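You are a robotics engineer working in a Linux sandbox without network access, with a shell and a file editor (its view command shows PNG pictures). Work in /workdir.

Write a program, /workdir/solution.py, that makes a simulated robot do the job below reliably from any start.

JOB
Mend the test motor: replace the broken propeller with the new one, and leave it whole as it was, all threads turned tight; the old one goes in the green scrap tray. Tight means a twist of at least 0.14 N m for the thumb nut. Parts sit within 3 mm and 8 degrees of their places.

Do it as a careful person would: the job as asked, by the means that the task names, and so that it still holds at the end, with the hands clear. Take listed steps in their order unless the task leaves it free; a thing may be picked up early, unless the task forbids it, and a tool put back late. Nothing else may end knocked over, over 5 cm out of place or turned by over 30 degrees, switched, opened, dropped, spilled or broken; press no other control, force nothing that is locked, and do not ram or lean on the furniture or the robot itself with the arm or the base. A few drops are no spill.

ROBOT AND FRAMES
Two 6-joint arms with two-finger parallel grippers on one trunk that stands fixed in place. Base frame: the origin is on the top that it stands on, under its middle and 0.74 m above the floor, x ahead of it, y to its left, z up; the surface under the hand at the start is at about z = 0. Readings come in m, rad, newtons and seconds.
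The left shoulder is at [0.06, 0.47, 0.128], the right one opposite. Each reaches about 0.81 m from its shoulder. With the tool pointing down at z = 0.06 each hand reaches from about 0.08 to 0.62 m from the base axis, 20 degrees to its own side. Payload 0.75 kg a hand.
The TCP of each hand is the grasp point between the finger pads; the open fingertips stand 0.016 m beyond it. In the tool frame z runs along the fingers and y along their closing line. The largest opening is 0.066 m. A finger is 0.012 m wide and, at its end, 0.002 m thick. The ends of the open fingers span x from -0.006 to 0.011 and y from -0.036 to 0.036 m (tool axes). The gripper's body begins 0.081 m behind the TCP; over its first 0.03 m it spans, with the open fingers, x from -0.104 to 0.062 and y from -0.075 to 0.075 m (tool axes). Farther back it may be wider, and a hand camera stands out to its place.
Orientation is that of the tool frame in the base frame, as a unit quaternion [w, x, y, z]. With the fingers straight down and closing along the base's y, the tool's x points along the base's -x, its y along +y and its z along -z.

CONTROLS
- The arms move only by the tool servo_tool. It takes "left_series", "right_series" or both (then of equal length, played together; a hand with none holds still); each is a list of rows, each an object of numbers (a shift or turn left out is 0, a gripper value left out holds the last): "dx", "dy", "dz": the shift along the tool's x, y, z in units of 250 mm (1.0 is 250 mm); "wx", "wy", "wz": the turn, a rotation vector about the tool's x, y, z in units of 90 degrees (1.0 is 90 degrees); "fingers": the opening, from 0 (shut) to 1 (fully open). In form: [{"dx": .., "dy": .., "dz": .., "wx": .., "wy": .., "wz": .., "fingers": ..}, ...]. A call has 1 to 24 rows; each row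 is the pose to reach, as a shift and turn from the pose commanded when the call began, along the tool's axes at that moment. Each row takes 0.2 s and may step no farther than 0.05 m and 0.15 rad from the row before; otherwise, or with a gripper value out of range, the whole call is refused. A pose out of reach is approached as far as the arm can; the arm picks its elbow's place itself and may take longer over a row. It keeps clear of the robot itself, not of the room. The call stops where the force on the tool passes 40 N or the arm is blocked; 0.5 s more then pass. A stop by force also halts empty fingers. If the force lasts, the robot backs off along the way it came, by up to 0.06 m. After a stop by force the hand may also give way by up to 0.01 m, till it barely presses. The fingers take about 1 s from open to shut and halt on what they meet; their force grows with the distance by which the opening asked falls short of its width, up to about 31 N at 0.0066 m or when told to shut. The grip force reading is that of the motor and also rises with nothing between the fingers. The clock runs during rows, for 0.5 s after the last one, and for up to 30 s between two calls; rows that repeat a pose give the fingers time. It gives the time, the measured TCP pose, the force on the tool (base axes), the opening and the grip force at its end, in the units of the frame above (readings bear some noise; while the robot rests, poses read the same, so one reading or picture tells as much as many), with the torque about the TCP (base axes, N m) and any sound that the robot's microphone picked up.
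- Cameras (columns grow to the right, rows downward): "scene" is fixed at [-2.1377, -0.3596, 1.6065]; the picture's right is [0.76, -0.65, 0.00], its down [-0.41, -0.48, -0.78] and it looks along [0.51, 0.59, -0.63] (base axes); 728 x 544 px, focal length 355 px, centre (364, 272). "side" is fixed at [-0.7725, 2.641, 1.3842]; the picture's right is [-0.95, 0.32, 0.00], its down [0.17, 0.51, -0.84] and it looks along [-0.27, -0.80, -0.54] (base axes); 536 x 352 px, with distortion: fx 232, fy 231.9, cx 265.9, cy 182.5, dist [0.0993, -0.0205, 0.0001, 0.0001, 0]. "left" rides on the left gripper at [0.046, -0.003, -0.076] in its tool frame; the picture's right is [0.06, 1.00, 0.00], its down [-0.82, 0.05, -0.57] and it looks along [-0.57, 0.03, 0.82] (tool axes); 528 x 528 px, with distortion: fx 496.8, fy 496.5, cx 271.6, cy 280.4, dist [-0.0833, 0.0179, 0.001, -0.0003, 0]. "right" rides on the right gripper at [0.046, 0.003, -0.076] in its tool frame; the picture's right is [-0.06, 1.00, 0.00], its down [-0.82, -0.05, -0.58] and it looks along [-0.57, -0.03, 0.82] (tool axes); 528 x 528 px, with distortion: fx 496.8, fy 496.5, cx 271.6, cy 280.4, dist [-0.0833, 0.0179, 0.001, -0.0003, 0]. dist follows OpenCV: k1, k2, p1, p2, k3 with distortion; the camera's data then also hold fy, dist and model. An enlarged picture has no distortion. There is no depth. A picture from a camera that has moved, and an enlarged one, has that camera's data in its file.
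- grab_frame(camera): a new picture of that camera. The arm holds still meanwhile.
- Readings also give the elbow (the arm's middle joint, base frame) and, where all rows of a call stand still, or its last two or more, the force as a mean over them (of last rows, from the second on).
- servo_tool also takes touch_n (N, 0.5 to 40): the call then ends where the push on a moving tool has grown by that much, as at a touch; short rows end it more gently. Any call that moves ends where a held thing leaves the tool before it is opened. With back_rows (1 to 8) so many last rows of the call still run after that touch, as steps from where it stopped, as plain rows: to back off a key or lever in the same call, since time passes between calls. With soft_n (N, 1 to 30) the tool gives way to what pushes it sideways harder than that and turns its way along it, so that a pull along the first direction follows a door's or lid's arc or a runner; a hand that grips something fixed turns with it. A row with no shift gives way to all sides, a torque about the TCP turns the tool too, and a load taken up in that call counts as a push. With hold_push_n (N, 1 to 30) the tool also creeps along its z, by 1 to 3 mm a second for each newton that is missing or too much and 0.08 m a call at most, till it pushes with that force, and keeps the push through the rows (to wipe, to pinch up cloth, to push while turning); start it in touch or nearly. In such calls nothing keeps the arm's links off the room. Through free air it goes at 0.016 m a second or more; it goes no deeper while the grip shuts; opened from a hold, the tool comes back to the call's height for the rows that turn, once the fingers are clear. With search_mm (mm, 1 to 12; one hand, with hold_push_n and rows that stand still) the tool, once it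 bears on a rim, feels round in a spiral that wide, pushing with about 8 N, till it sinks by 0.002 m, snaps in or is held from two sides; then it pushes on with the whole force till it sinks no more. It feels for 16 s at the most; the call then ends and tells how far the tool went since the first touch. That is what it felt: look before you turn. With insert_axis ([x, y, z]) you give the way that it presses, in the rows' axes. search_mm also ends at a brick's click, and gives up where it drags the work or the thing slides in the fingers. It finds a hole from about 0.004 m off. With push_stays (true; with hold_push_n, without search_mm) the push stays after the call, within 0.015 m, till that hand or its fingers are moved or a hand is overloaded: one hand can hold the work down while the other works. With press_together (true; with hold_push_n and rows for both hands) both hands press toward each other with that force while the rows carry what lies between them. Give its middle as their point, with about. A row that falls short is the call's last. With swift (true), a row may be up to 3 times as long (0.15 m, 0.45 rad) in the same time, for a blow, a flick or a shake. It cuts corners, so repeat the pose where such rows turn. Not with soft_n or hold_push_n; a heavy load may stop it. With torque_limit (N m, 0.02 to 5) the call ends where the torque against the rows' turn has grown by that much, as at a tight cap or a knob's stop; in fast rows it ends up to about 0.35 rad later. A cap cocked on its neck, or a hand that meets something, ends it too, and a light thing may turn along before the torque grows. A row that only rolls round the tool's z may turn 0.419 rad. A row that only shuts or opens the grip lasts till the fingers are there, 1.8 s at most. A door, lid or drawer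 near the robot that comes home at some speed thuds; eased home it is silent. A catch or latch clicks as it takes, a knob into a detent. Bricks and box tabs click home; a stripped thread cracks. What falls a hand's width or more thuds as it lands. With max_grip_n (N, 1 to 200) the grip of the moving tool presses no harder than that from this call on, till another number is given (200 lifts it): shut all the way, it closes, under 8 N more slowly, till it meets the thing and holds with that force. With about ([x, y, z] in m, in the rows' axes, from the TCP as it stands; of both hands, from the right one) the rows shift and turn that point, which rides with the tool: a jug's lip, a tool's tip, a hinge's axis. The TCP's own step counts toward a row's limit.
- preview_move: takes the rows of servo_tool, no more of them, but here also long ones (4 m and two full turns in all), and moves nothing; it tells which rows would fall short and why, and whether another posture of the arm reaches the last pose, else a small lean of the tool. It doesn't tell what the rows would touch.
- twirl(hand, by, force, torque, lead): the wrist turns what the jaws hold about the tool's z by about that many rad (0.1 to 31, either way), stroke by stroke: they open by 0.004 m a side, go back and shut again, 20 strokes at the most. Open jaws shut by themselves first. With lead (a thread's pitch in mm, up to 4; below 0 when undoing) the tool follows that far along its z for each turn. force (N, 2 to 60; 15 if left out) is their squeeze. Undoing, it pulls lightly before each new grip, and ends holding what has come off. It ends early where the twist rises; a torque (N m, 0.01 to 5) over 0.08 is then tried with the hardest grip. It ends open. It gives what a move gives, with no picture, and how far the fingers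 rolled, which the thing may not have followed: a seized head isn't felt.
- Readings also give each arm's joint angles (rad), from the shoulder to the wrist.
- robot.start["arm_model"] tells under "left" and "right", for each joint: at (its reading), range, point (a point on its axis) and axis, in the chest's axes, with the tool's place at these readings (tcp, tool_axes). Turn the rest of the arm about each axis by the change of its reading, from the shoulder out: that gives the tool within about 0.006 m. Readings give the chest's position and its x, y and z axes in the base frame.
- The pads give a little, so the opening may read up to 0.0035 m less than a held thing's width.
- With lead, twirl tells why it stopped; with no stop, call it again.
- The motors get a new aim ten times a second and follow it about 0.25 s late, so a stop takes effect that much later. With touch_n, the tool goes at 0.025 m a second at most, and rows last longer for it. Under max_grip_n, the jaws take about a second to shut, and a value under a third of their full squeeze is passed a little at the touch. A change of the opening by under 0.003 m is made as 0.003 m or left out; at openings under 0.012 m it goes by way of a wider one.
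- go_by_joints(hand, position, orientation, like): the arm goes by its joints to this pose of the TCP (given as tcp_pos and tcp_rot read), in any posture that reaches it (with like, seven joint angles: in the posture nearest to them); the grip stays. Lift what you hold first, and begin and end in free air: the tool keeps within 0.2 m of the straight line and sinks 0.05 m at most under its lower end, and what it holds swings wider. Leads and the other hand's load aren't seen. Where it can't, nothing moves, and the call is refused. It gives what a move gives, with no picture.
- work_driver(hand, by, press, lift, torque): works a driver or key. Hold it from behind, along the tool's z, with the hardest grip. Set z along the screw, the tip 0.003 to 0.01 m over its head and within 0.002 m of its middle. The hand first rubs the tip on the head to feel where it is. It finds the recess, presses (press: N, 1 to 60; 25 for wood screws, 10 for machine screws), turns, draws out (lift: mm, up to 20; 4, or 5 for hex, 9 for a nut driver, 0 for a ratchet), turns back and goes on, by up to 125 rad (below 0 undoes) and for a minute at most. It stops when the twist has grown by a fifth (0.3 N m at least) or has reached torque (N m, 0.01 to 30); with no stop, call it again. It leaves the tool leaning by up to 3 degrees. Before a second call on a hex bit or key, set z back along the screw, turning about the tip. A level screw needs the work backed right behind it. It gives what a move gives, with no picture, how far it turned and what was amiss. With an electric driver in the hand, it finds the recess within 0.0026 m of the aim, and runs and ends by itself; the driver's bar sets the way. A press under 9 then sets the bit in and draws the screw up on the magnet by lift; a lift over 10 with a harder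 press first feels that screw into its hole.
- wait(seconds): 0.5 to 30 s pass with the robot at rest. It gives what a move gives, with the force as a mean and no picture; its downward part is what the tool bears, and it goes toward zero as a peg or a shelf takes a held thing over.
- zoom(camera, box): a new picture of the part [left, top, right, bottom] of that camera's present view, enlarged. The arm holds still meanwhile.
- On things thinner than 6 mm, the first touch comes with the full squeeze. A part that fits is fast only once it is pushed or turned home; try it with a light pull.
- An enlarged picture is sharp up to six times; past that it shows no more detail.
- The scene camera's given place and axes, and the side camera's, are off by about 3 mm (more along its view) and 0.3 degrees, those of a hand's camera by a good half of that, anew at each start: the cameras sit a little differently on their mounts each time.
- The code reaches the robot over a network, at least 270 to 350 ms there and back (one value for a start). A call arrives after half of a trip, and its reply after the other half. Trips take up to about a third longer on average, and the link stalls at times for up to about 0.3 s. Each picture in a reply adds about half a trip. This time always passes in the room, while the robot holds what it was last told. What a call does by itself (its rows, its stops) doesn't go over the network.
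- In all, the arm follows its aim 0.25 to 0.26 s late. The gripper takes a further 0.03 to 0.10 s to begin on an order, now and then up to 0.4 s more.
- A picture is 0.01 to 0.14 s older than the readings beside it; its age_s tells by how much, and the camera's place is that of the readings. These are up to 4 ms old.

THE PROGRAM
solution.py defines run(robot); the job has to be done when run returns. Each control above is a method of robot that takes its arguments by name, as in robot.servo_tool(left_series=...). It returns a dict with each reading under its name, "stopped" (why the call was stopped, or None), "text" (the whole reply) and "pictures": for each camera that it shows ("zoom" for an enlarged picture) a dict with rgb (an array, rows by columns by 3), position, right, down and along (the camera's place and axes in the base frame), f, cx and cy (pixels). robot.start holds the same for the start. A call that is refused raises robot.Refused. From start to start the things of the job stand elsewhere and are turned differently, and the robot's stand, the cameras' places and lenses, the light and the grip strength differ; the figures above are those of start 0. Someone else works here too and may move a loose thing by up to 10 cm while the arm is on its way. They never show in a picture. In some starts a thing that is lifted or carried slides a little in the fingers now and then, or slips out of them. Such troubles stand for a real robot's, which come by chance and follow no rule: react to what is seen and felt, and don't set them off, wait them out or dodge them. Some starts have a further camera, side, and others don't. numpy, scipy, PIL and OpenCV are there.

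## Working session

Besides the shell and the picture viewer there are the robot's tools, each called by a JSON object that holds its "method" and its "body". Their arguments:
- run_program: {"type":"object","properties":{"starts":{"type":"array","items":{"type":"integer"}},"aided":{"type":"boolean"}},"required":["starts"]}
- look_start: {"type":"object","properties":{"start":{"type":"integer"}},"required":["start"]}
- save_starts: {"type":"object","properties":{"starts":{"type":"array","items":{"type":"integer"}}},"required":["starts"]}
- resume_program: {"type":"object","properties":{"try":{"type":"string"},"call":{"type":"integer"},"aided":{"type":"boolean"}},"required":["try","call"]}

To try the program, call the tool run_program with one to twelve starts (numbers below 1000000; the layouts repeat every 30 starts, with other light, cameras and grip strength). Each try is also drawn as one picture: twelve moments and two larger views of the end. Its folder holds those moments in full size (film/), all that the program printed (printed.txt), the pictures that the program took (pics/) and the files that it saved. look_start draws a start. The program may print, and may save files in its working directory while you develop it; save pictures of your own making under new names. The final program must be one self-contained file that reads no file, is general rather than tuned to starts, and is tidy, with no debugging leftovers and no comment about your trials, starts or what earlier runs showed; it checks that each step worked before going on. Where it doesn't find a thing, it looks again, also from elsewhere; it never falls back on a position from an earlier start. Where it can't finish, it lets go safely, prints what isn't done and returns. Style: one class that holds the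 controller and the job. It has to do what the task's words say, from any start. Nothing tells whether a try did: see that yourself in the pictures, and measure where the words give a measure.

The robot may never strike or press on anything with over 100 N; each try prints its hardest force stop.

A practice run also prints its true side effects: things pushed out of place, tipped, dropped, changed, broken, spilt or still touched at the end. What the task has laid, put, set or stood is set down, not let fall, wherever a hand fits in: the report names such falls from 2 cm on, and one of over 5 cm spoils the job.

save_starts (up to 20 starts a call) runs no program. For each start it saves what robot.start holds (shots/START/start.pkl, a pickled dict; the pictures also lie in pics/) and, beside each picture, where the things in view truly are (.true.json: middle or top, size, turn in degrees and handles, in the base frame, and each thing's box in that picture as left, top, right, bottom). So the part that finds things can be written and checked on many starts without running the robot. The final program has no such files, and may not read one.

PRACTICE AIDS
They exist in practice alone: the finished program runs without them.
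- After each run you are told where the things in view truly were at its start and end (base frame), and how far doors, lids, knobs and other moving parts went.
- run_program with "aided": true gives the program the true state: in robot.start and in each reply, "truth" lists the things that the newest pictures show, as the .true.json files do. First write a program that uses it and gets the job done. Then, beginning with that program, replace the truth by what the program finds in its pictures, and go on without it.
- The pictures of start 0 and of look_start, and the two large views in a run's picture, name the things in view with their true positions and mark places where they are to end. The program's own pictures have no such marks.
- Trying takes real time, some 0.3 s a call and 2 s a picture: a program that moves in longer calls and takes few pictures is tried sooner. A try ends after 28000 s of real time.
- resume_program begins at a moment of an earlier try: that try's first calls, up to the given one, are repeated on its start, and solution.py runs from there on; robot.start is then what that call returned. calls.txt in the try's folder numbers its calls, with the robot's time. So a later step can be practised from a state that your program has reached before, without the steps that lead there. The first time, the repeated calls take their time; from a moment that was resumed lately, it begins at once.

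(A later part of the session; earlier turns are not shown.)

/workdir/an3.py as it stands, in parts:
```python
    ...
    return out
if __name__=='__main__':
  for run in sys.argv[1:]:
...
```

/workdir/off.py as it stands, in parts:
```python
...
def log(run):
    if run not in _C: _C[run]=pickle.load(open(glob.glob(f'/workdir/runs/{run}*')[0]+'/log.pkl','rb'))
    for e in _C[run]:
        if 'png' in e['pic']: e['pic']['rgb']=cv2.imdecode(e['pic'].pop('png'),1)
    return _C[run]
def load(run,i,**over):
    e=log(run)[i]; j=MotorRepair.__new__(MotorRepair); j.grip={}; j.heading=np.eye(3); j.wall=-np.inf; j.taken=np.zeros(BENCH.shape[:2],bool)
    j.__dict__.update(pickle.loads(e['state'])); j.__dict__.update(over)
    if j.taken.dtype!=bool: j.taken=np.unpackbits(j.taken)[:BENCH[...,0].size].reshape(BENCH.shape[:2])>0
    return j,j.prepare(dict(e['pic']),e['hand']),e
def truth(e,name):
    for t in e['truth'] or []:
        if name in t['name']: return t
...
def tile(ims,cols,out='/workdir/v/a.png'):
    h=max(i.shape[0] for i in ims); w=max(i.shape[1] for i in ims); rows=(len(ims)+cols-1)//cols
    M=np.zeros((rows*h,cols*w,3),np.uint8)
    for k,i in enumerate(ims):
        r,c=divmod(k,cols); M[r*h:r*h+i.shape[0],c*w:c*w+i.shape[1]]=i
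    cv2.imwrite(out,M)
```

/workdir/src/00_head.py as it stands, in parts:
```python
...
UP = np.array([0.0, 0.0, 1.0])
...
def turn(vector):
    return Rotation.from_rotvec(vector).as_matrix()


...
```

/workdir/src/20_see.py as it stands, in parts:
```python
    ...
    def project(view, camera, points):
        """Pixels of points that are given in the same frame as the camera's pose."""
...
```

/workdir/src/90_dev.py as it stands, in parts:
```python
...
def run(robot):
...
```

```bash
cd /workdir; cat src/50_shaft.py src/60_job.py
```

```text
    # ------------------------------------------------------------ work on the shaft

    def watch(self):
        """A picture from the right hand, with the hand's pose corrected by the stand and the held part measured."""
        view = self.look("right")
        view["grip"] = bool(self.held["right"]) and self.fit_grip(view)
        view["tracked"] = self.track(view)
        return view

    def on_axis(self, name, z):
        """A part's pose on the shaft, with its foot at that height. Turned so, the fingers miss the blades."""
        return self.stand + UP * z, turn(UP * -np.pi / 2 * (name not in ("nut", "cone"))) @ self.heading

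    def foot(self):
        return chain(self.pose("right"), self.grip["right"])[0][2]

    def face_stand(self, gap=None):
        """Come before the stand and make sure of the hand's pose there."""
        for offset in ([-0.05, 0, 0.2], [-0.08, 0, 0.2], [-0.07, -0.04, 0.2]):
            self.travel("right", (self.stand + offset, DOWN), gap)
            view = self.watch()
            if view["tracked"]:
                return view
            self.locate_stand(self.stand)
        raise RuntimeError("the test stand is not clearly seen")

    def locate_stand(self, near):
        """Look for the stand from several sides of a place. A held part hides what is straight ahead."""
        for aside in (-0.05, -0.11, 0.03, -0.2, 0.1):
            view = self.view_of("right", near + [-0.08, aside, 0], 0.24)
            if view and self.find_stand(view):
                return
        raise RuntimeError("the test stand is nowhere to be seen")

    def seen_on_shaft(self, view, name):
        """The pose of the topmost part on the shaft as fitted to the picture, or None if it is not there."""
        cover = view["cover"].copy()
        if name != "cone":
            shaft = np.vstack([ring(SHAFT_R, SEAT[name] + HEIGHT[name]), ring(SHAFT_R, SHAFT_TOP)])
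            self.paint(cover, view, view["pose"], shaft + self.stand, 9, 2)
        for lift in (0, 0.004, 0.008, 0.013, 0.019, 0.025):
            pose = self.fit_part(view, name, self.on_axis(name, SEAT[name] + lift), (0.0003, 0.003, 0.002), cover, 0.7)
            if pose and np.hypot(*(pose[0] - self.stand)[:2]) < 0.002:
                return pose
        return None

    def inspect(self, name):
        """Look whether that part is the topmost on the shaft, and how it sits there."""
        pose = self.seen_on_shaft(self.face_stand(FULL_GAP), name)
        self.on_shaft = [part for part in self.on_shaft if part != name] + [name] * bool(pose)
        print('   ON SHAFT', name, pose and ((pose[0] - self.stand) * 1000, np.degrees(turn_of(pose[1]))))  # DEV
        if not pose:
            return None
        foot = pose[0][2] if pose[0][2] > SEAT[name] + 0.0025 else SEAT[name]
        return self.stand + UP * foot, turn(UP * turn_of(pose[1])[2])

    def close_in(self, name, pose):
        """From before the stand, bring the open fingers round a part on the shaft."""
        goal = chain(pose, invert(NUT_GRIP if name == "nut" else GRIP))
        self.move("right", (np.r_[goal[0][:2], CLEAR + 0.006], goal[1]), raised(goal, 0.018),
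                  speed=0.08, gap=self.opening(name))
        if not self.watch()["tracked"]:
            raise RuntimeError("the test stand is not where it was")
        self.move("right", raised(goal, 0.002), speed=0.04)
        self.watch()
        self.settle("right", goal)

    def draw_off(self, name):
        """Pull the held part straight up, clear of the shaft."""
        self.on_shaft = [part for part in self.on_shaft if part != name]
        for _ in range(4):
            self.follow("right", self.line("right", [raised(self.pose("right"), SHAFT_TOP + 0.013 - self.foot())], 0.03))
            if self.foot() > SHAFT_TOP + 0.004 and self.holds("right", name):
                return
        raise RuntimeError(f"the {TITLE[name]} did not come off")

    def stroke(self, to, gap, step=0.41, **options):
        """Set the fingers and roll the wrist to that angle; shut fingers follow the thread."""
        by = to - self.read_joints("right")[5]
        lead = self.read_pose("right")[1].T @ UP * -PITCH * by / (2 * np.pi) * (gap == 0)
        rows = [dict(self.row((lead * share, np.eye(3))), wz=float(by * share / (np.pi / 2)), fingers=gap / FULL_GAP)
                for share in np.linspace(0, 1, int(abs(by) / step) + 2)]
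        stopped = self.call("servo_tool", right_series=rows, **options)["stopped"]
        if gap == 0 and not self.holds("right", "nut"):
            raise RuntimeError("the fingers are not on the thumb nut")
        return stopped

    def new_grip(self, angle, foot):
        """Let go of the nut, roll back to that angle, and keep the open fingers centred on it."""
        self.stroke(angle, 0.04)
        self.held["right"] = None
        view = self.watch()
        if not view["tracked"]:
            raise RuntimeError("the test stand is not where it was")
        goal = self.stand + UP * (foot + NUT_GRIP[0][2]), upright(yaw_of(self.pose("right")[1]))
        self.settle("right", goal, sideways=0.0018, upward=0.0028)
        return view

    def is_free(self):
        """Whether the nut in the fingers follows a light pull; if not, the pull is taken back."""
        before = self.pose("right")[0][2]
        self.shift("right", [UP * 0.004, UP * 0.008])
        if self.pose("right")[0][2] > before + 0.003:
            return True
        self.shift("right", [UP * -0.004, UP * -0.008])
        return False

    def unscrew(self, foot):
        """Turn the nut off its thread, stroke by stroke; it ends in the fingers."""
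        for _ in range(14):
            self.new_grip(SWEEP, min(foot, SEAT["nut"] + THREAD))
            self.stroke(-SWEEP, 0, max_grip_n=200)
            foot += PITCH * SWEEP / np.pi
            if foot > SEAT["nut"] + THREAD and self.is_free():
                self.held["right"], self.grip["right"] = "nut", NUT_GRIP
                return
        raise RuntimeError("the thumb nut does not come off its thread")

    def screw_on(self, foot):
        """Run the nut down its thread, stroke by stroke, and turn it tight."""
        for _ in range(12):
            self.new_grip(-SWEEP, foot)
            self.truth('nut')  # DEV
            foot = max(foot - PITCH * SWEEP / np.pi, SEAT["nut"])
            if self.stroke(SWEEP, 0, step=0.26, max_grip_n=200, torque_limit=0.08) and self.tighten():
                return
        raise RuntimeError("the thumb nut does not get tight")

    def tighten(self):
        """Turn the nut on slowly; whether it stops the wrist with the full twist twice in a row."""
        for _ in range(2):
            self.new_grip(0.5, SEAT["nut"])
            self.truth('nut', 'washer', 'new', 'plate')  # DEV
            if not self.stroke(1.2, 0, step=0.05, max_grip_n=200, torque_limit=TWIST):
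                return False
        return True

    def hold_above(self, name):
        """The hand's pose with the part above the shaft's tip; it makes up for most of the part's lean."""
        place, axes = self.grip["right"]
        lean = np.cross(axes[:, 2], DOWN[:, 2])
        return chain(self.on_axis(name, SHAFT_TOP + 0.012), invert((place, turn(0.4 * lean) @ axes)))

    def over_shaft(self, name):
        """Hold the part just above the shaft's tip, true to its axis."""
        goal = self.hold_above(name)
        self.move("right", (goal[0] + [-0.015, 0, 0.018], goal[1]), goal, speed=0.08)
        view = self.watch()
        if not (view["tracked"] and view["grip"]):
            raise RuntimeError(f"the {TITLE[name]} is not clearly seen over the shaft")
        self.settle("right", self.hold_above(name), sideways=0.0013, upward=0.007, tries=4)

    def slide_down(self, name, depth):
        """Lower the held part till its foot is at that height.

        Where it sticks, it circles toward the shaft's axis; once its bore is on the shaft, it is also pushed harder.
        """
        entry = SHAFT_TOP - CONE_BORE * (name == "cone")
        aim = mark = self.foot()
        stalls = 0
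        while self.foot() > depth + 0.002 and stalls < (2 if self.foot() < depth + 0.005 else 6):
            lead = 0.01 + 0.003 * stalls * (self.foot() < entry - 0.004)
            step = np.clip(self.foot(), depth + 0.006, SHAFT_TOP + 0.002) - lead - aim
            stopped = None
            if step < -0.002:
                stopped = self.follow("right", self.line("right", [raised(self.pose("right"), step)], 0.015))
                aim += step
            if self.foot() < mark - 0.004:
                mark, stalls = self.foot(), 0
            elif not stopped:
                off = (self.stand - chain(self.pose("right"), self.grip["right"])[0]) * [1, 1, 0]
                circle = np.tile(ring(0.003 + 0.0008 * stalls, 0, 12), (2, 1))[:16]
                stopped = self.shift("right", off + np.vstack([circle, np.zeros((2, 3))]))
                stalls += 1
            if stopped:
                raise RuntimeError(f"the {TITLE[name]} was stopped on its way down the shaft")
        return self.foot() < depth + 0.006

    def thread_on(self, name):
        """Get the held part's bore onto the shaft and lower it as far as it slides."""
        self.face_stand()
        for _ in range(4):
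            self.over_shaft(name)
            if self.slide_down(name, SEAT[name] + THREAD * (name == "nut")):
                self.on_shaft.append(name)
                return
            self.draw_off(name)
        raise RuntimeError(f"the {TITLE[name]} does not go onto the shaft")

    def push_home(self):
        """Press on the cone's shoulders with the half-shut fingers till it snaps into its catch."""
        above = chain(self.on_axis("cone", SEAT["cone"] + 0.043), invert(GRIP))
        for force in (24, 28, 32):
            self.move("right", above, speed=0.06)
            self.watch()
            self.settle("right", above, sideways=0.0015, upward=0.005, tries=4)
            self.set_gap("right", 0.027)
            self.shift("right", np.arange(1, 25)[:, None] * -0.0025 * UP, touch_n=force)
            self.set_gap("right", FULL_GAP)
            self.look("right"); self.truth('cone')  # DEV
            if self.snapped:
                return
        raise RuntimeError("the spinner cone does not snap home")

    # --------------------------------------------------------------------- the job

    def rest_left(self):
        place = self.pose("left")[0]
        if place[1] < 0.3:
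            self.travel("left", (np.array([0.22, 0.32, 0.27]), DOWN), FULL_GAP)

    def survey(self):
        """Find the test stand, calibrate the right hand on it, and map the bench before it."""
        self.rest_left()
        self.locate_stand(AHEAD)
        self.wall = self.stand[1] - WALL
        self.place["new"] = self.stand + [-0.06, -0.2, PEG_LEVEL]
        self.place["tray"] = self.stand + [-0.04, 0.23, 0]
        for aside in (0.03, -0.16):
            self.view_of("right", np.array([0.24, self.stand[1] + aside, 0]), 0.22)
        self.seek("right", "new")

    def calibrate_left(self):
        for offset in ([-0.15, 0.12, 0.2], [-0.12, 0.15, 0.2], [-0.09, 0.17, 0.2], [-0.17, 0.09, 0.18]):
            pose = self.highest("left", self.stand + offset, upright(np.arctan2(-offset[1], -offset[0])))
            if pose:
                self.travel("left", pose, FULL_GAP)
                if self.find_stand(self.look("left")):
                    return
        raise RuntimeError("the left hand does not see the test stand")

    def take_off(self, name, pose):
        """Take the topmost part off the shaft, where it was seen at this pose."""
        self.close_in(name, pose)
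        if name == "nut":
            self.unscrew(pose[0][2])
        else:
            self.take("right", name)
        self.draw_off(name)

    def strip(self, name, again):
        """Take a part off the shaft and stand it on the bench."""
        if self.held["right"]:
            self.face_stand()
        else:
            pose = self.inspect(name)
            if pose:
                self.take_off(name, pose)
            elif name in self.place:
                self.pick("right", name)
            else:
                raise RuntimeError(f"the {TITLE[name]} is not seen on the shaft")
        self.park(name)

    def scrap(self, name, again):
        """Carry the broken propeller to the tray with the left hand."""
        if not again:
            self.view_of("right", self.place["new"])
        if not self.held["left"]:
            self.calibrate_left()
            self.pick("left", name)
        self.lay_in_tray()
        if not self.is_in_tray():
            raise RuntimeError("the broken propeller is not inside the scrap tray")
        self.rest_left()

    def build(self, name, again):
        """Put a part on the shaft and make it fast."""
        pose = self.inspect(name) if again and not self.held["right"] else None
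        if pose and name == "nut":
            self.close_in(name, pose)
        elif not pose or name != "cone" or pose[0][2] > SEAT[name] + 0.004:
            if pose:
                self.take_off(name, pose)
            elif not self.held["right"]:
                self.pick("right", name)
            self.thread_on(name)
        if name == "nut":
            self.screw_on(pose[0][2] if pose else SEAT[name] + THREAD)
        self.let_go("right", self.opening(name))
        if name == "cone":
            self.push_home()
        self.rise("right")
        pose = self.inspect(name)
        self.truth('new', 'washer', 'nut', 'cone', 'test stand')  # DEV
        miss = gap_between(self.on_axis(name, SEAT[name]), pose) if pose else np.ones(6)
        if miss[2] > 0.001 or (name == "new" and abs(miss[5]) > 0.08):
            raise RuntimeError(f"the {TITLE[name]} does not sit in its place")

    def regain(self):
        """After a mishap: see what the hands still hold, open the empty ones and take both up."""
        for hand in ("right", "left"):
            name = self.held[hand]
            if name and not self.holds(hand, name):
                self.place[name], self.held[hand] = self.pose(hand)[0] * [1, 1, 0], None
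            if not self.held[hand] and self.gap(hand) < 0.045:
                self.set_gap(hand, self.gap(hand) + 0.016)
            self.rise(hand)

    def attempt(self, step, name):
        """Do a step of the job, starting it anew after a mishap."""
        for count in range(5):
            try:
                if count:
                    self.regain()
                return step(name, count > 0)
            except (RuntimeError, self.robot.Refused) as error:
                trouble = error
                print(f"Trouble: {error}.")
        raise RuntimeError(trouble)

    def withdraw(self):
        """Set down what is still held, and take the hands clear."""
        self.regain()
        if self.held["left"]:
            spot = self.place["old"]
            self.travel("left", self.highest("left", spot + UP * CARRY, DOWN))
            self.set_down("left", (spot, np.eye(3)), self.opening("old"))
        self.rest_left()
        if self.held["right"]:
            self.park(self.held["right"])
        self.travel("right", (np.array([0.22, -0.2, 0.25]), DOWN), FULL_GAP)

    def work(self):
        steps = [(f"taking off the {TITLE[name]}", self.strip, name) for name in ("cone", "nut", "washer", "old")]
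        steps.append(("scrapping the broken propeller", self.scrap, "old"))
        steps += [(f"fitting the {TITLE[name]}", self.build, name) for name in ("new", "washer", "nut", "cone")]
        try:
            self.attempt(lambda *_: self.survey(), None)
            while steps:
                self.attempt(*steps[0][1:])
                steps.pop(0)
            print("The motor is mended.")
        except RuntimeError:
            print("Not done: " + ", ".join(step[0] for step in steps) + ".")
        try:
            self.withdraw()
        except (RuntimeError, self.robot.Refused) as error:
            print(f"The hands are not clear: {error}.")
```

```bash
cd /workdir; cat src/90_dev.py full.py drop.py sh.sh off.py sub.py showlog.py tr.py; ls runs | tail -20
```

```text
import pickle, time, os
np.set_printoptions(precision=2, suppress=True, linewidth=200)
class Dev(MotorRepair):
    log = []; rec = []; quiet = False
    sabotage = None
    def call(self, name, **a):
        h = 'left' if 'left_series' in a else 'right'
        rows = a.get(h + '_series', [])
        if self.sabotage and self.held[h] and len(rows) > 7 and len(a) == 1 and 'fingers' not in rows[0] and self.sabotage(self.held[h], h):
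            k = np.random.RandomState(int(self.now['clock'] * 1000)).randint(1, len(rows) - 2)
            rows = rows[:k] + [dict(r, fingers=1.0) for r in rows[k:k + 2]]
            r = super().call(name, **{h + '_series': rows}); self.ncall += 1
            print('DROP', self.held[h], (self.pose(h)[0] - self.stand) * 1000, 'heard' in r['text'])
            self.play[h] = np.zeros(6); self.set_gap(h, 0)
            return dict(r, stopped='injected slip')
        r = super().call(name, **a)
        self.ncall = getattr(self, 'ncall', 0) + 1
        h = a.get('hand') or ('left' if 'left_series' in a else 'right')
        self.rec.append(dict(n=self.ncall, hand=h, args=a, q=self.joints(h), pose=self.pose(h), F=r[h + '_contact_force'], T=r[h + '_torque'], play=self.play[h].copy(), stopped=r['stopped']))
        if self.quiet: return r
        p, R = self.pose(h); tail = ' | '.join(r['text'].split('chest axes')[-1].strip().split('\n')[1:])
        n = len(a.get(h + '_series', [])); o = {k: v for k, v in a.items() if 'series' not in k and k != 'hand'}
        s = self.stand if self.stand is not None else np.zeros(3)
        print(f"#{self.ncall} [{r['clock']:.0f}] {name[:5]} {h[0]}{n} {o or ''} p={np.round((p - s) * 1000, 1)} r={np.round(np.degrees(turn_of(R @ DOWN.T)), 1)} F={r[h + '_contact_force']} q={np.round(self.joints(h)[:5]*1000).astype(int)} Tz={r[h + '_torque'][2]} gap={r[h + '_finger_gap'] * 1000:.1f} gf={r[h + '_grasp_force']} j7={r[h + '_joint angles'][6]} {tail}")
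        return r
    def follow(self, hand, path, gap=None, **o):
        q0, p0 = self.joints(hand), self.play[hand].copy()
        r = super().follow(hand, path, gap, **o)
        self.rec[-1].update(q0=q0, play0=p0, goal=path[-1], play1=self.play[hand].copy(), held=self.held[hand])
        return r
    def look(self, hand):
        self.ncall = getattr(self, 'ncall', 0) + 1
        real = self.robot; log = self.log; me = self
        class Spy:
            def grab_frame(s, camera):
                r = real.grab_frame(camera=camera)
                raw = dict(r['pictures'][camera]); raw['png'] = cv2.imencode('.png', raw.pop('rgb'), [cv2.IMWRITE_PNG_COMPRESSION, 1])[1]
                log.append(dict(pic=raw, hand=hand, tag=str(me.ncall), state=pickle.dumps(me.state()), truth=r.get('truth')))
                print(f'#{me.ncall} look {len(log) - 1}')
                return r
        self.robot = Spy()
        try: return super().look(hand)
        finally: self.robot = real
    def fit_grip(self, view):
        ok = super().fit_grip(view); h = view['hand']; g = self.grip[h]
        print('   grip', ok, self.held[h], g[0] * 1000, 'lean', np.degrees(g[1][:2, 2]), 'yaw', np.degrees(np.arctan2(g[1][1, 0], -g[1][0, 0])).round(1))
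        self.truth(TITLE[self.held[h]])
        return ok
    def zoom(self, hand, box):
        r = self.robot.zoom(camera=hand, box=box); self.ncall += 1
        self.log.append(dict(pic=dict(r['pictures']['zoom']), hand=hand, tag=str(self.ncall), state=pickle.dumps(self.state()), truth=r.get('truth')))
    def state(self):
        d = {k: v for k, v in self.__dict__.items() if k not in ('robot', 'now')}
        d['taken'] = np.packbits(self.taken)
        d['now'] = {k: v for k, v in self.now.items() if k not in ('pictures', 'text', 'truth')}
        return d
    def mark(self, name):
        pickle.dump(self.state(), open(f'state_{name}.pkl', 'wb')); print('MARK', name, 'call', self.ncall)
    def truth(self, *names):
        for t in (self.log[-1]['truth'] or []):
            if any(n in t['name'] for n in names): print('   TRUTH', t['name'], t.get('centre'), 'yaw', t.get('yaw'), 'tilt', t.get('tilt'), t.get('foot_top_z'))
    @classmethod
    def load(cls, robot, path, index=None):
        d = pickle.load(open(path, 'rb'))
        s = cls.__new__(cls); s.__dict__.update(d if index is None else pickle.loads(d[index]['state'])); s.robot = robot
        s.taken = np.unpackbits(s.taken)[:BENCH[..., 0].size].reshape(BENCH.shape[:2]) > 0
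        s.now.update({k: v for k, v in robot.start.items() if k != 'pictures'}); return s
    def save(self):
        pickle.dump(self.log, open('log.pkl', 'wb'))
def run(robot):
    import traceback, contextlib
    with open('trace.txt', 'w') as f, contextlib.redirect_stdout(f):
        try:
            experiment(robot)
        except Exception:
            print('!' + ' < '.join(f'{x.name}:{x.lineno}' for x in traceback.extract_tb(__import__('sys').exc_info()[2])[:1:-1]), traceback.format_exc().strip().split('\n')[-1])
    print(''.join(l for l in open('trace.txt') if l[0] not in '# M')[-900:])
    pickle.dump(Dev.log, open('log.pkl', 'wb')); pickle.dump(Dev.rec, open('rec.pkl', 'wb'))
def experiment(robot):
    Dev(robot).work()
def experiment(robot):
    j = Dev(robot); j.survey()
    def seen(name):
        for off in ([-0.1, 0, 0], [-0.15, -0.2, 0], [-0.2, 0.1, 0]):
            if j.view_of('right', j.stand + off, 0.26):
                t = [t for t in j.log[-1]['truth'] if TITLE[name] in t['name']]
                if t:
                    print('LANDED', name, np.round((np.array(t[0]['centre']) - j.stand) * 1000), 'tilt', t[0].get('tilt'), 'look', len(j.log) - 1)
                    j.view_of('right', np.array(t[0]['centre']), 0.2); return
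        print('LOST', name)
    for name in ('cone', 'nut', 'washer', 'old', 'new'):
        try:
            if name == 'new': j.pick('right', name)
            else: j.take_off(name, j.inspect(name))
            j.sabotage = lambda n, h: True
            j.face_stand() if name == 'new' else j.park(name)
        except RuntimeError as e:
            if 'injected' not in str(e): print('ERR', e)
        j.sabotage = None; j.regain(); j.set_gap('right', FULL_GAP); seen(name)
#!/bin/bash
# compact view of a run's print-out
f=$(ls -d runs/$1* | head -1)/trace.txt
sed -e 's/stopped in row \([0-9]*\) ([a-z]* hand): /STOP\1 /' -e 's/ F=\[[^]]*\]//' -e "s/'insert_axis': \[[^]]*\], *//" -e 's/ q=\[[^]]*\]//' -e 's/ gf=[0-9.]*//' -e 's/  */ /g' $f | cut -c1-${2:-160}
"""offline helpers: rebuild a controller from a logged picture"""
import pickle,glob,importlib.util,numpy as np,cv2
src=''.join(open(f).read() for f in sorted(glob.glob('/workdir/src/[0-7]*.py')))
exec(compile(src,'sol','exec'),globals())
np.set_printoptions(precision=2,suppress=True,linewidth=200)
_C={}
def log(run):
    if run not in _C: _C[run]=pickle.load(open(glob.glob(f'/workdir/runs/{run}*')[0]+'/log.pkl','rb'))
    for e in _C[run]:
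        if 'png' in e['pic']: e['pic']['rgb']=cv2.imdecode(e['pic'].pop('png'),1)
    return _C[run]
def load(run,i,**over):
    e=log(run)[i]; j=MotorRepair.__new__(MotorRepair); j.grip={}; j.heading=np.eye(3); j.wall=-np.inf; j.taken=np.zeros(BENCH.shape[:2],bool)
    j.__dict__.update(pickle.loads(e['state'])); j.__dict__.update(over)
    if j.taken.dtype!=bool: j.taken=np.unpackbits(j.taken)[:BENCH[...,0].size].reshape(BENCH.shape[:2])>0
    return j,j.prepare(dict(e['pic']),e['hand']),e
def truth(e,name):
    for t in e['truth'] or []:
        if name in t['name']: return t
def draw(v,sc=2,box=None,text=''):
    found,seen,w,miss,cover,px=v['fit']; im=np.clip(255*(v['smooth'][:,:,::-1]/230).clip(0,1)**.7,0,255).astype(np.uint8)
    im=cv2.resize(im,None,fx=sc,fy=sc,interpolation=cv2.INTER_CUBIC)
    for p,s,ww,m in zip(px,seen,w,miss):
        if s: cv2.circle(im,tuple(np.round((p+.5)*sc-.5).astype(int)),1,(0,255,0) if ww>0 and abs(m)<1.5 else (255,0,255),-1)
    if box:
        c=np.clip((px.mean(0)*sc).astype(int),box,528*sc-box).astype(int); im=im[c[1]-box:c[1]+box,c[0]-box:c[0]+box].copy()
    cv2.putText(im,text,(4,16),0,0.5,(0,255,255),1); return im
def tile(ims,cols,out='/workdir/v/a.png'):
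    h=max(i.shape[0] for i in ims); w=max(i.shape[1] for i in ims); rows=(len(ims)+cols-1)//cols
    M=np.zeros((rows*h,cols*w,3),np.uint8)
    for k,i in enumerate(ims):
        r,c=divmod(k,cols); M[r*h:r*h+i.shape[0],c*w:c*w+i.shape[1]]=i
    cv2.imwrite(out,M)
def sub(path,a,b):
    path='/workdir/src/'+path; s=open(path).read(); assert s.count(a)==1,(path,a,s.count(a)); open(path,'w').write(s.replace(a,b))
import sys
from off import *
run=sys.argv[1]; cols=int(sys.argv[2]); sc=float(sys.argv[3]); L=log(run)
idx=[int(a) for a in sys.argv[4:]] or range(len(L)); ims=[]
for i in idx:
    im=cv2.resize(L[i]['pic']['rgb'][:,:,::-1],None,fx=sc,fy=sc,interpolation=cv2.INTER_AREA if sc<1 else cv2.INTER_CUBIC).copy()
    cv2.putText(im,f"{i} #{L[i].get('tag','')}",(4,16),0,0.5,(0,255,255),1); ims.append(im)
tile(ims,cols)
import sys
from off import *
run=sys.argv[1]
for name in sys.argv[2:]:
    last=None
    for i,e in enumerate(log(run)):
        t=truth(e,name)
        if t:
            k=(tuple(t['centre']),t.get('yaw'),t.get('tilt'))
            if k!=last: print(run,t['name'],i,e['tag'],k); last=k
030_start4
030_start5
031_start10
031_start11
031_start12
031_start13
031_start2
031_start4
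031_start5
031_start6
031_start7
031_start9
032_start11
032_start6
033_start0
033_start1
033_start2
033_start3
033_start4
033_start5
```

```bash
cd /workdir; ./sh.sh 033_start5 170 | grep -n -B32 -A6 "not on the thumb" | head -70
```

```text
65-#48 [83] servo r2 p=[ -0.3 -0.8 149.9] r=[ -0.1 1. -105.9] Tz=0.04 gap=39.5 j7=2.779 
66-#49 [87] servo r15 {'max_grip_n': 200} p=[ 0.2 -0.4 151. ] r=[ -0.5 1.1 -146.8] Tz=-0.08 gap=24.7 j7=-2.789 
67-#50 [92] servo r15 p=[ -0.7 -0.6 154.6] r=[ -0.2 1.1 -105.8] Tz=0.05 gap=39.5 j7=2.779 
68-#51 look 14
69- track 53 64 [ 0.25 -0.37 -0.29 0.04 0.03 -0.03]
70-#52 [96] servo r15 {'max_grip_n': 200} p=[ 0.3 -0.7 155. ] r=[ -0.1 1.3 -147.5] Tz=-0.08 gap=24.7 j7=-2.777 
71-#53 [100] servo r15 p=[ -0. -0.2 155.1] r=[ 0.2 1.3 -105.4] Tz=0.01 gap=39.5 j7=2.772 
72-#54 look 15
73- track 56 66 [-0.22 -0.11 0.24 0.08 -0.04 -0.05]
74-#55 [106] servo r15 {'max_grip_n': 200} p=[ 0.6 -0.3 155.5] r=[ -0.1 1.7 -147.7] Tz=-0.06 gap=24.7 j7=-2.775 
75-#56 [110] servo r15 p=[ -0.1 -1.2 155.5] r=[ 0.1 1.4 -105.4] Tz=0.02 gap=39.9 j7=2.77 
76-#57 look 16
77- track 51 64 [ 0.25 -0.06 -0.15 -0.06 0.06 0.03]
78-#58 [114] servo r15 {'max_grip_n': 200} p=[ -0.2 -1. 156.3] r=[ -0.8 1.2 -147.9] Tz=-0.05 gap=25.1 j7=-2.772 
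79-#59 [118] servo r15 p=[ -0.6 -1.6 153. ] r=[ -0.7 1.1 -105.6] Tz=0.03 gap=39.9 j7=2.773 
80-#60 look 17
81- track 53 64 [-0.25 0.06 -0.2 -0.01 0.01 0.02]
82-#61 [120] servo r2 p=[ 0.9 0.1 158.7] r=[ 0.4 1.4 -106. ] Tz=0.03 gap=39.9 j7=2.78 
83-#62 [125] servo r15 {'max_grip_n': 200} p=[ 1.9 0.3 164.1] r=[ 0.1 2. -147.5] Tz=-0.08 gap=24.7 j7=-2.78 
84-#63 [129] servo r15 p=[ 2.3 -0.1 162.5] r=[ 0.6 1.3 -105.7] Tz=0.03 gap=39.9 j7=2.773 
85-#64 look 18
86- track 59 73 [-0.38 0.64 0.34 -0.15 -0.08 -0.04]
87-#65 [131] servo r2 p=[ 0.6 -0.2 159.3] r=[ 0.1 1.2 -107. ] Tz=0.05 gap=39.9 j7=2.796 
88-#66 [132] servo r2 p=[ -1.5 -1.7 158.5] r=[ -0.7 1.3 -105.7] Tz=-0.07 gap=39.9 j7=2.775 
89-#67 [134] servo r2 p=[ 0.6 0.7 153.6] r=[ 0. 1.4 -105.7] Tz=-0.03 gap=39.9 j7=2.773 
90-#68 [135] servo r2 p=[ -0.4 0.6 157.4] r=[ -0.2 1.6 -105.6] Tz=-0.02 gap=39.9 j7=2.773 
91-#69 [139] servo r15 {'max_grip_n': 200} p=[ 0.3 0.5 164.8] r=[ -0.3 1.6 -146.6] Tz=-0.06 gap=25.1 j7=-2.796 
92-#70 [143] servo r15 p=[ 0.6 1.4 162.9] r=[ 0.6 1.7 -106.3] Tz=0.05 gap=39.9 j7=2.784 
93-#71 look 19
94- track 59 72 [ 0.13 -0.21 0.14 0.11 -0.01 -0.01]
95-#72 [145] servo r2 p=[ 0.2 0.1 159.4] r=[ 0.2 1.5 -107. ] Tz=0.04 gap=39.9 j7=2.796 
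96-#73 [148] servo r15 {'max_grip_n': 200} p=[-17.5 9.8 161.1] r=[ 1.2 1.8 -2.9] Tz=0.04 gap=0.0 j7=1.014 STOP7 the held thing left the tool; the commanded pose is now the m
97:ERR the fingers are not on the thumb nut
98-#74 [149] servo r2 p=[-19.5 11.2 160.2] r=[ 1.4 1.8 -3.4] Tz=0.08 gap=16.0 j7=1.026 
99-#75 [151] servo r4 p=[-17.5 13.5 194.9] r=[ 0.5 0. -3.6] Tz=0.08 gap=16.0 j7=1.038 
100-#76 [153] servo r2 p=[-17.6 13.6 184.7] r=[-0.5 0.7 -3.6] Tz=0.1 gap=65.7 j7=1.038 
101-#77 [157] servo r10 p=[-171.8 -3.1 263.2] r=[-0.2 -0.5 -0. ] Tz=0.07 gap=65.7 j7=1.234 
102-#78 look 20
103-LANDED nut [ -8. -2. 146.] tilt 0 look 20
```

```bash
cd /workdir; grep -E "^#(69|70|72|73|74) " runs/033_start5/trace.txt; grep -E "^ *(72|73|74)\b" runs/033_start5/calls.txt | cut -c1-400; python3 tr.py 033_start5 "thumb nut" "test stand"; ls runs/033_start5 runs/033_start5/film
```

```text
#69 [139] servo r15 {'max_grip_n': 200} p=[  0.3   0.5 164.8] r=[  -0.3    1.6 -146.6] F=[-1.9, -2.9, -1.3] q=[ 936  757  629  -58 1746] Tz=-0.06 gap=25.1 gf=33.0 j7=-2.796 
#70 [143] servo r15  p=[  0.6   1.4 162.9] r=[   0.6    1.7 -106.3] F=[2.8, 2.9, -0.4] q=[ 936  752  645  -54 1729] Tz=0.05 gap=39.9 gf=0.0 j7=2.784 
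#72 [145] servo r2  p=[  0.2   0.1 159.4] r=[   0.2    1.5 -107. ] F=[3.9, 5.7, 1.8] q=[ 936  749  661  -56 1724] Tz=0.04 gap=39.9 gf=0.1 j7=2.796 
#73 [148] servo r15 {'max_grip_n': 200} p=[-17.5   9.8 161.1] r=[ 1.2  1.8 -2.9] F=[1.2, 1.4, 0.8] q=[ 967  746  661  -40 1736] Tz=0.04 gap=0.0 gf=25.8 j7=1.014 stopped in row 7 (right hand): the held thing left the tool; the commanded pose is now the measured one
#74 [149] servo r2  p=[-19.5  11.2 160.2] r=[ 1.4  1.8 -3.4] F=[3.1, 7.2, 2.0] q=[ 971  741  674  -38 1726] Tz=0.08 gap=16.0 gf=0.1 j7=1.026 
72 145.4 s servo_tool
73 147.9 s servo_tool
74 149.4 s servo_tool
033_start5 thumb nut 7 28 ((0.39, -0.04, 0.138), -90.0, 0)
033_start5 thumb nut 13 46 ((0.39, -0.04, 0.139), -146.0, 0)
033_start5 thumb nut 14 51 ((0.39, -0.04, 0.141), 177.0, 0)
033_start5 thumb nut 15 54 ((0.39, -0.04, 0.142), 140.0, 0)
033_start5 thumb nut 16 57 ((0.39, -0.04, 0.143), 103.0, 0)
033_start5 thumb nut 17 60 ((0.39, -0.04, 0.144), 65.0, 0)
033_start5 thumb nut 18 64 ((0.39, -0.04, 0.145), 29.0, 0)
033_start5 thumb nut 19 71 ((0.39, -0.04, 0.146), -3.0, 0)
033_start5 thumb nut 20 78 ((0.388, -0.04, 0.146), -36.0, 0)
033_start5 motor test stand 0 3 ((0.39, -0.04, 0.079), -90.0, 0)
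033_start5 motor test stand 20 78 ((0.388, -0.04, 0.079), -88.0, 0)
runs/033_start5:
calls.txt
film
film.png
log.pkl
pics
printed.txt
rec.pkl
solution.py
trace.txt

runs/033_start5/film:
00_0s.png
01_14s.png
02_27s.png
03_39s.png
04_50s.png
05_62s.png
06_82s.png
07_96s.png
08_114s.png
09_129s.png
10_148s.png
11_163s.png
```

```bash
cd /workdir; cat > x14.py <<'E'
from off import *
ims=[]
def crop(run,i,name,half,out=300):
    j,v,e=load(run,i); t=truth(e,name)
    if t is None: return
    l,tp,r,b=t['box'] if 'box' in t else t['boxes'][e['hand']]
    c=np.array([(l+r)/2,(tp+b)/2]); h=max(r-l,b-tp)*half
    M=np.array([[out/2/h,0,out/2-c[0]*out/2/h],[0,out/2/h,out/2-c[1]*out/2/h]])
    im=cv2.warpAffine(v['rgb'][:,:,::-1],M,(out,out),flags=cv2.INTER_CUBIC)
    im=np.clip(255*(im/max(np.percentile(im,99),1))**.8,0,255).astype(np.uint8)
    cv2.putText(im,f"{run[4:]} {i} t{t.get('tilt')}",(4,16),0,0.5,(0,0,255),1); ims.append(im)
if __name__=='__main__':
    print(truth(log('033_start1')[21],'nut'))
    for r,i in (('033_start1',21),('033_start4',20),('033_start4',21),('032_start6',59),('032_start6',60),('032_start6',61),('032_start6',62),('032_start6',63)): crop(r,i,'thumb nut',0.8)
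    for r,i in (('033_start1',7),('033_start1',8),('033_start2',8),('033_start4',7)): crop(r,i,'cone',0.8)
    tile(ims,4)
E
python3 x14.py
```

```text
{'name': 'thumb nut', 'centre': [0.249, -0.153, 0.006], 'size': [0.027, 0.026, 0.012], 'yaw': 148.0, 'tilt': 0, 'foot_top_z': [0.0, 0.012]}Traceback (most recent call last):
  File "/workdir/x14.py", line 14, in <module>
    for r,i in (('033_start1',21),('033_start4',20),('033_start4',21),('032_start6',59),('032_start6',60),('032_start6',61),('032_start6',62),('032_start6',63)): crop(r,i,'thumb nut',0.8)
                                                                                                                                                                  ~~~~^^^^^^^^^^^^^^^^^^^^^
  File "/workdir/x14.py", line 6, in crop
    l,tp,r,b=t['box'] if 'box' in t else t['boxes'][e['hand']]
                                         ~^^^^^^^^^
KeyError: 'boxes'
```

```bash
cd /workdir; python3 - <<'E'
s=open('x14.py').read()
s=s.replace("""    l,tp,r,b=t['box'] if 'box' in t else t['boxes'][e['hand']]
    c=np.array([(l+r)/2,(tp+b)/2]); h=max(r-l,b-tp)*half
""","""    p=np.array(t['centre']); c=j.project(v,v['pose'],p); h=max(t['size'])*half*v['f']/np.linalg.norm(p-v['pose'][0])
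""").replace("0.8)","1.0)")
open('x14.py','w').write(s)
E
python3 x14.py
```

```text
{'name': 'thumb nut', 'centre': [0.249, -0.153, 0.006], 'size': [0.027, 0.026, 0.012], 'yaw': 148.0, 'tilt': 0, 'foot_top_z': [0.0, 0.012]}
```

View /workdir/v/a.png

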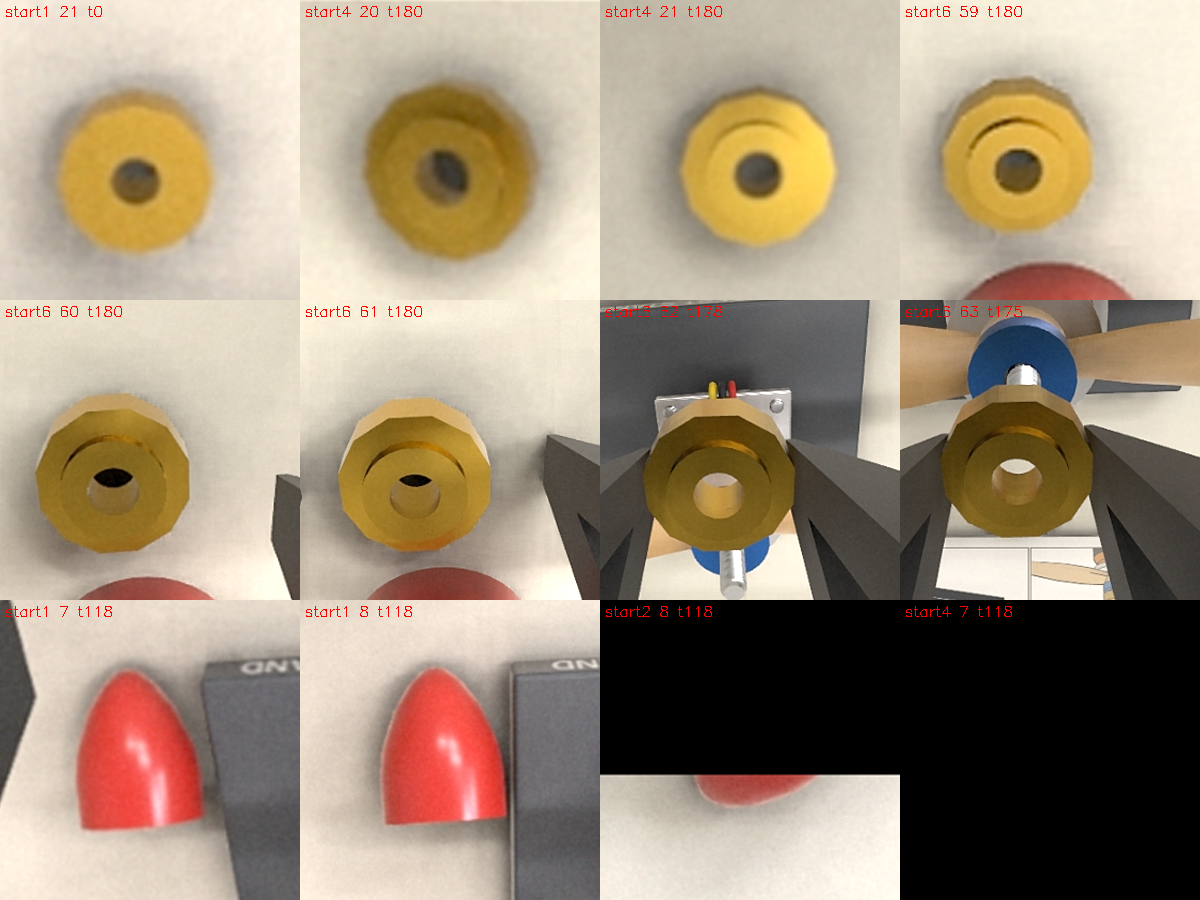

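```bash
cd /workdir; cat > x15.py <<'E'
from off import *
ims=[]
def flat(run,i,name):
    j,v,e=load(run,i); t=truth(e,name)
    if not t: print('none',run,i); return
    print(run,i,t)
    c=np.array(t['centre']); y=np.radians(t['yaw'])
    for yy in (y,):
        R=turn(UP*yy); g=np.mgrid[-0.035:0.035:0.00025,-0.14:0.14:0.00025]
        P=c+g[1][...,None]*R[:,0]-g[0][...,None]*R[:,1]
        uv=j.project(v,v['pose'],P).astype(np.float32)
        im=cv2.remap(v['rgb'][:,:,::-1].copy(),uv[...,0],uv[...,1],cv2.INTER_CUBIC)
        cv2.putText(im,f"{run[4:]} {i} {name} t{t.get('tilt')}",(4,16),0,0.5,(0,0,255),1); ims.append(im)
flat('033_start1',3,'new');flat('033_start1',36,'new');flat('033_start1',35,'new');flat('033_start4',30,'broken')
tile(ims,1)
E
python3 x15.py; grep -E "LANDED|DROP" runs/033_start1/trace.txt
```

```text
033_start1 3 {'name': 'new propeller', 'centre': [0.267, -0.337, 0.03], 'size': [0.229, 0.023, 0.012], 'yaw': -21.0, 'tilt': 0, 'foot_top_z': [0.024, 0.036]}
033_start1 36 {'name': 'new propeller', 'centre': [0.276, -0.284, 0.006], 'size': [0.229, 0.023, 0.012], 'yaw': -20.0, 'tilt': 180, 'foot_top_z': [0.0, 0.012]}
033_start1 35 {'name': 'new propeller', 'centre': [0.267, -0.337, 0.03], 'size': [0.229, 0.023, 0.012], 'yaw': -19.0, 'tilt': 0, 'foot_top_z': [0.024, 0.036]}
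033_start4 30 {'name': 'broken propeller', 'centre': [0.243, -0.033, 0.011], 'size': [0.216, 0.023, 0.012], 'yaw': -28.0, 'tilt': 169, 'foot_top_z': [-0.006, 0.027]}
DROP cone [-140.06  -16.    222.26] True
LANDED cone [-32. -91.  19.] tilt 118 look 7
DROP nut [-95.79 -11.6  221.53] True
LANDED nut [-91.  -9.   6.] tilt 0 look 21
DROP washer [-140.18  -16.45  223.37] True
LANDED washer [-127.  -11.    4.] tilt 0 look 26
DROP old [ -8.16  13.51 221.9 ] False
LANDED old [  0.  11. 119.] tilt 0 look 31
DROP new [ -62.38 -119.01  218.29] True
LANDED new [ -64. -140.    6.] tilt 180 look 36
```

View /workdir/v/a.png

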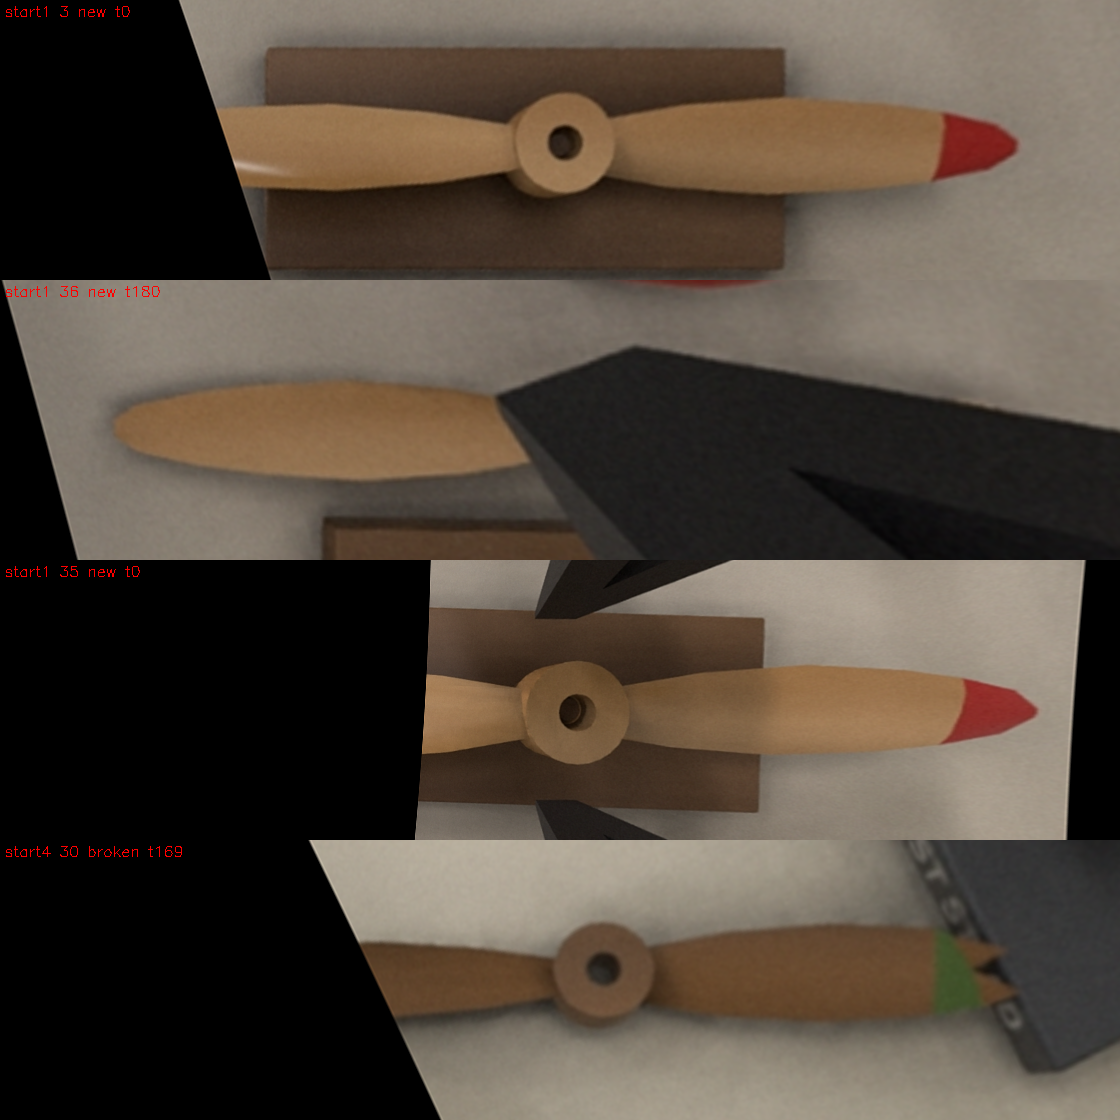

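```bash
cd /workdir; python3 showlog.py 033_start1 3 0.8 2 3 33 36 37 8 2>&1 | tail -1; python3 -c "
from off import *
print(len(log('033_start1')), len(log('033_start2')))"
```

```text
38 38
```

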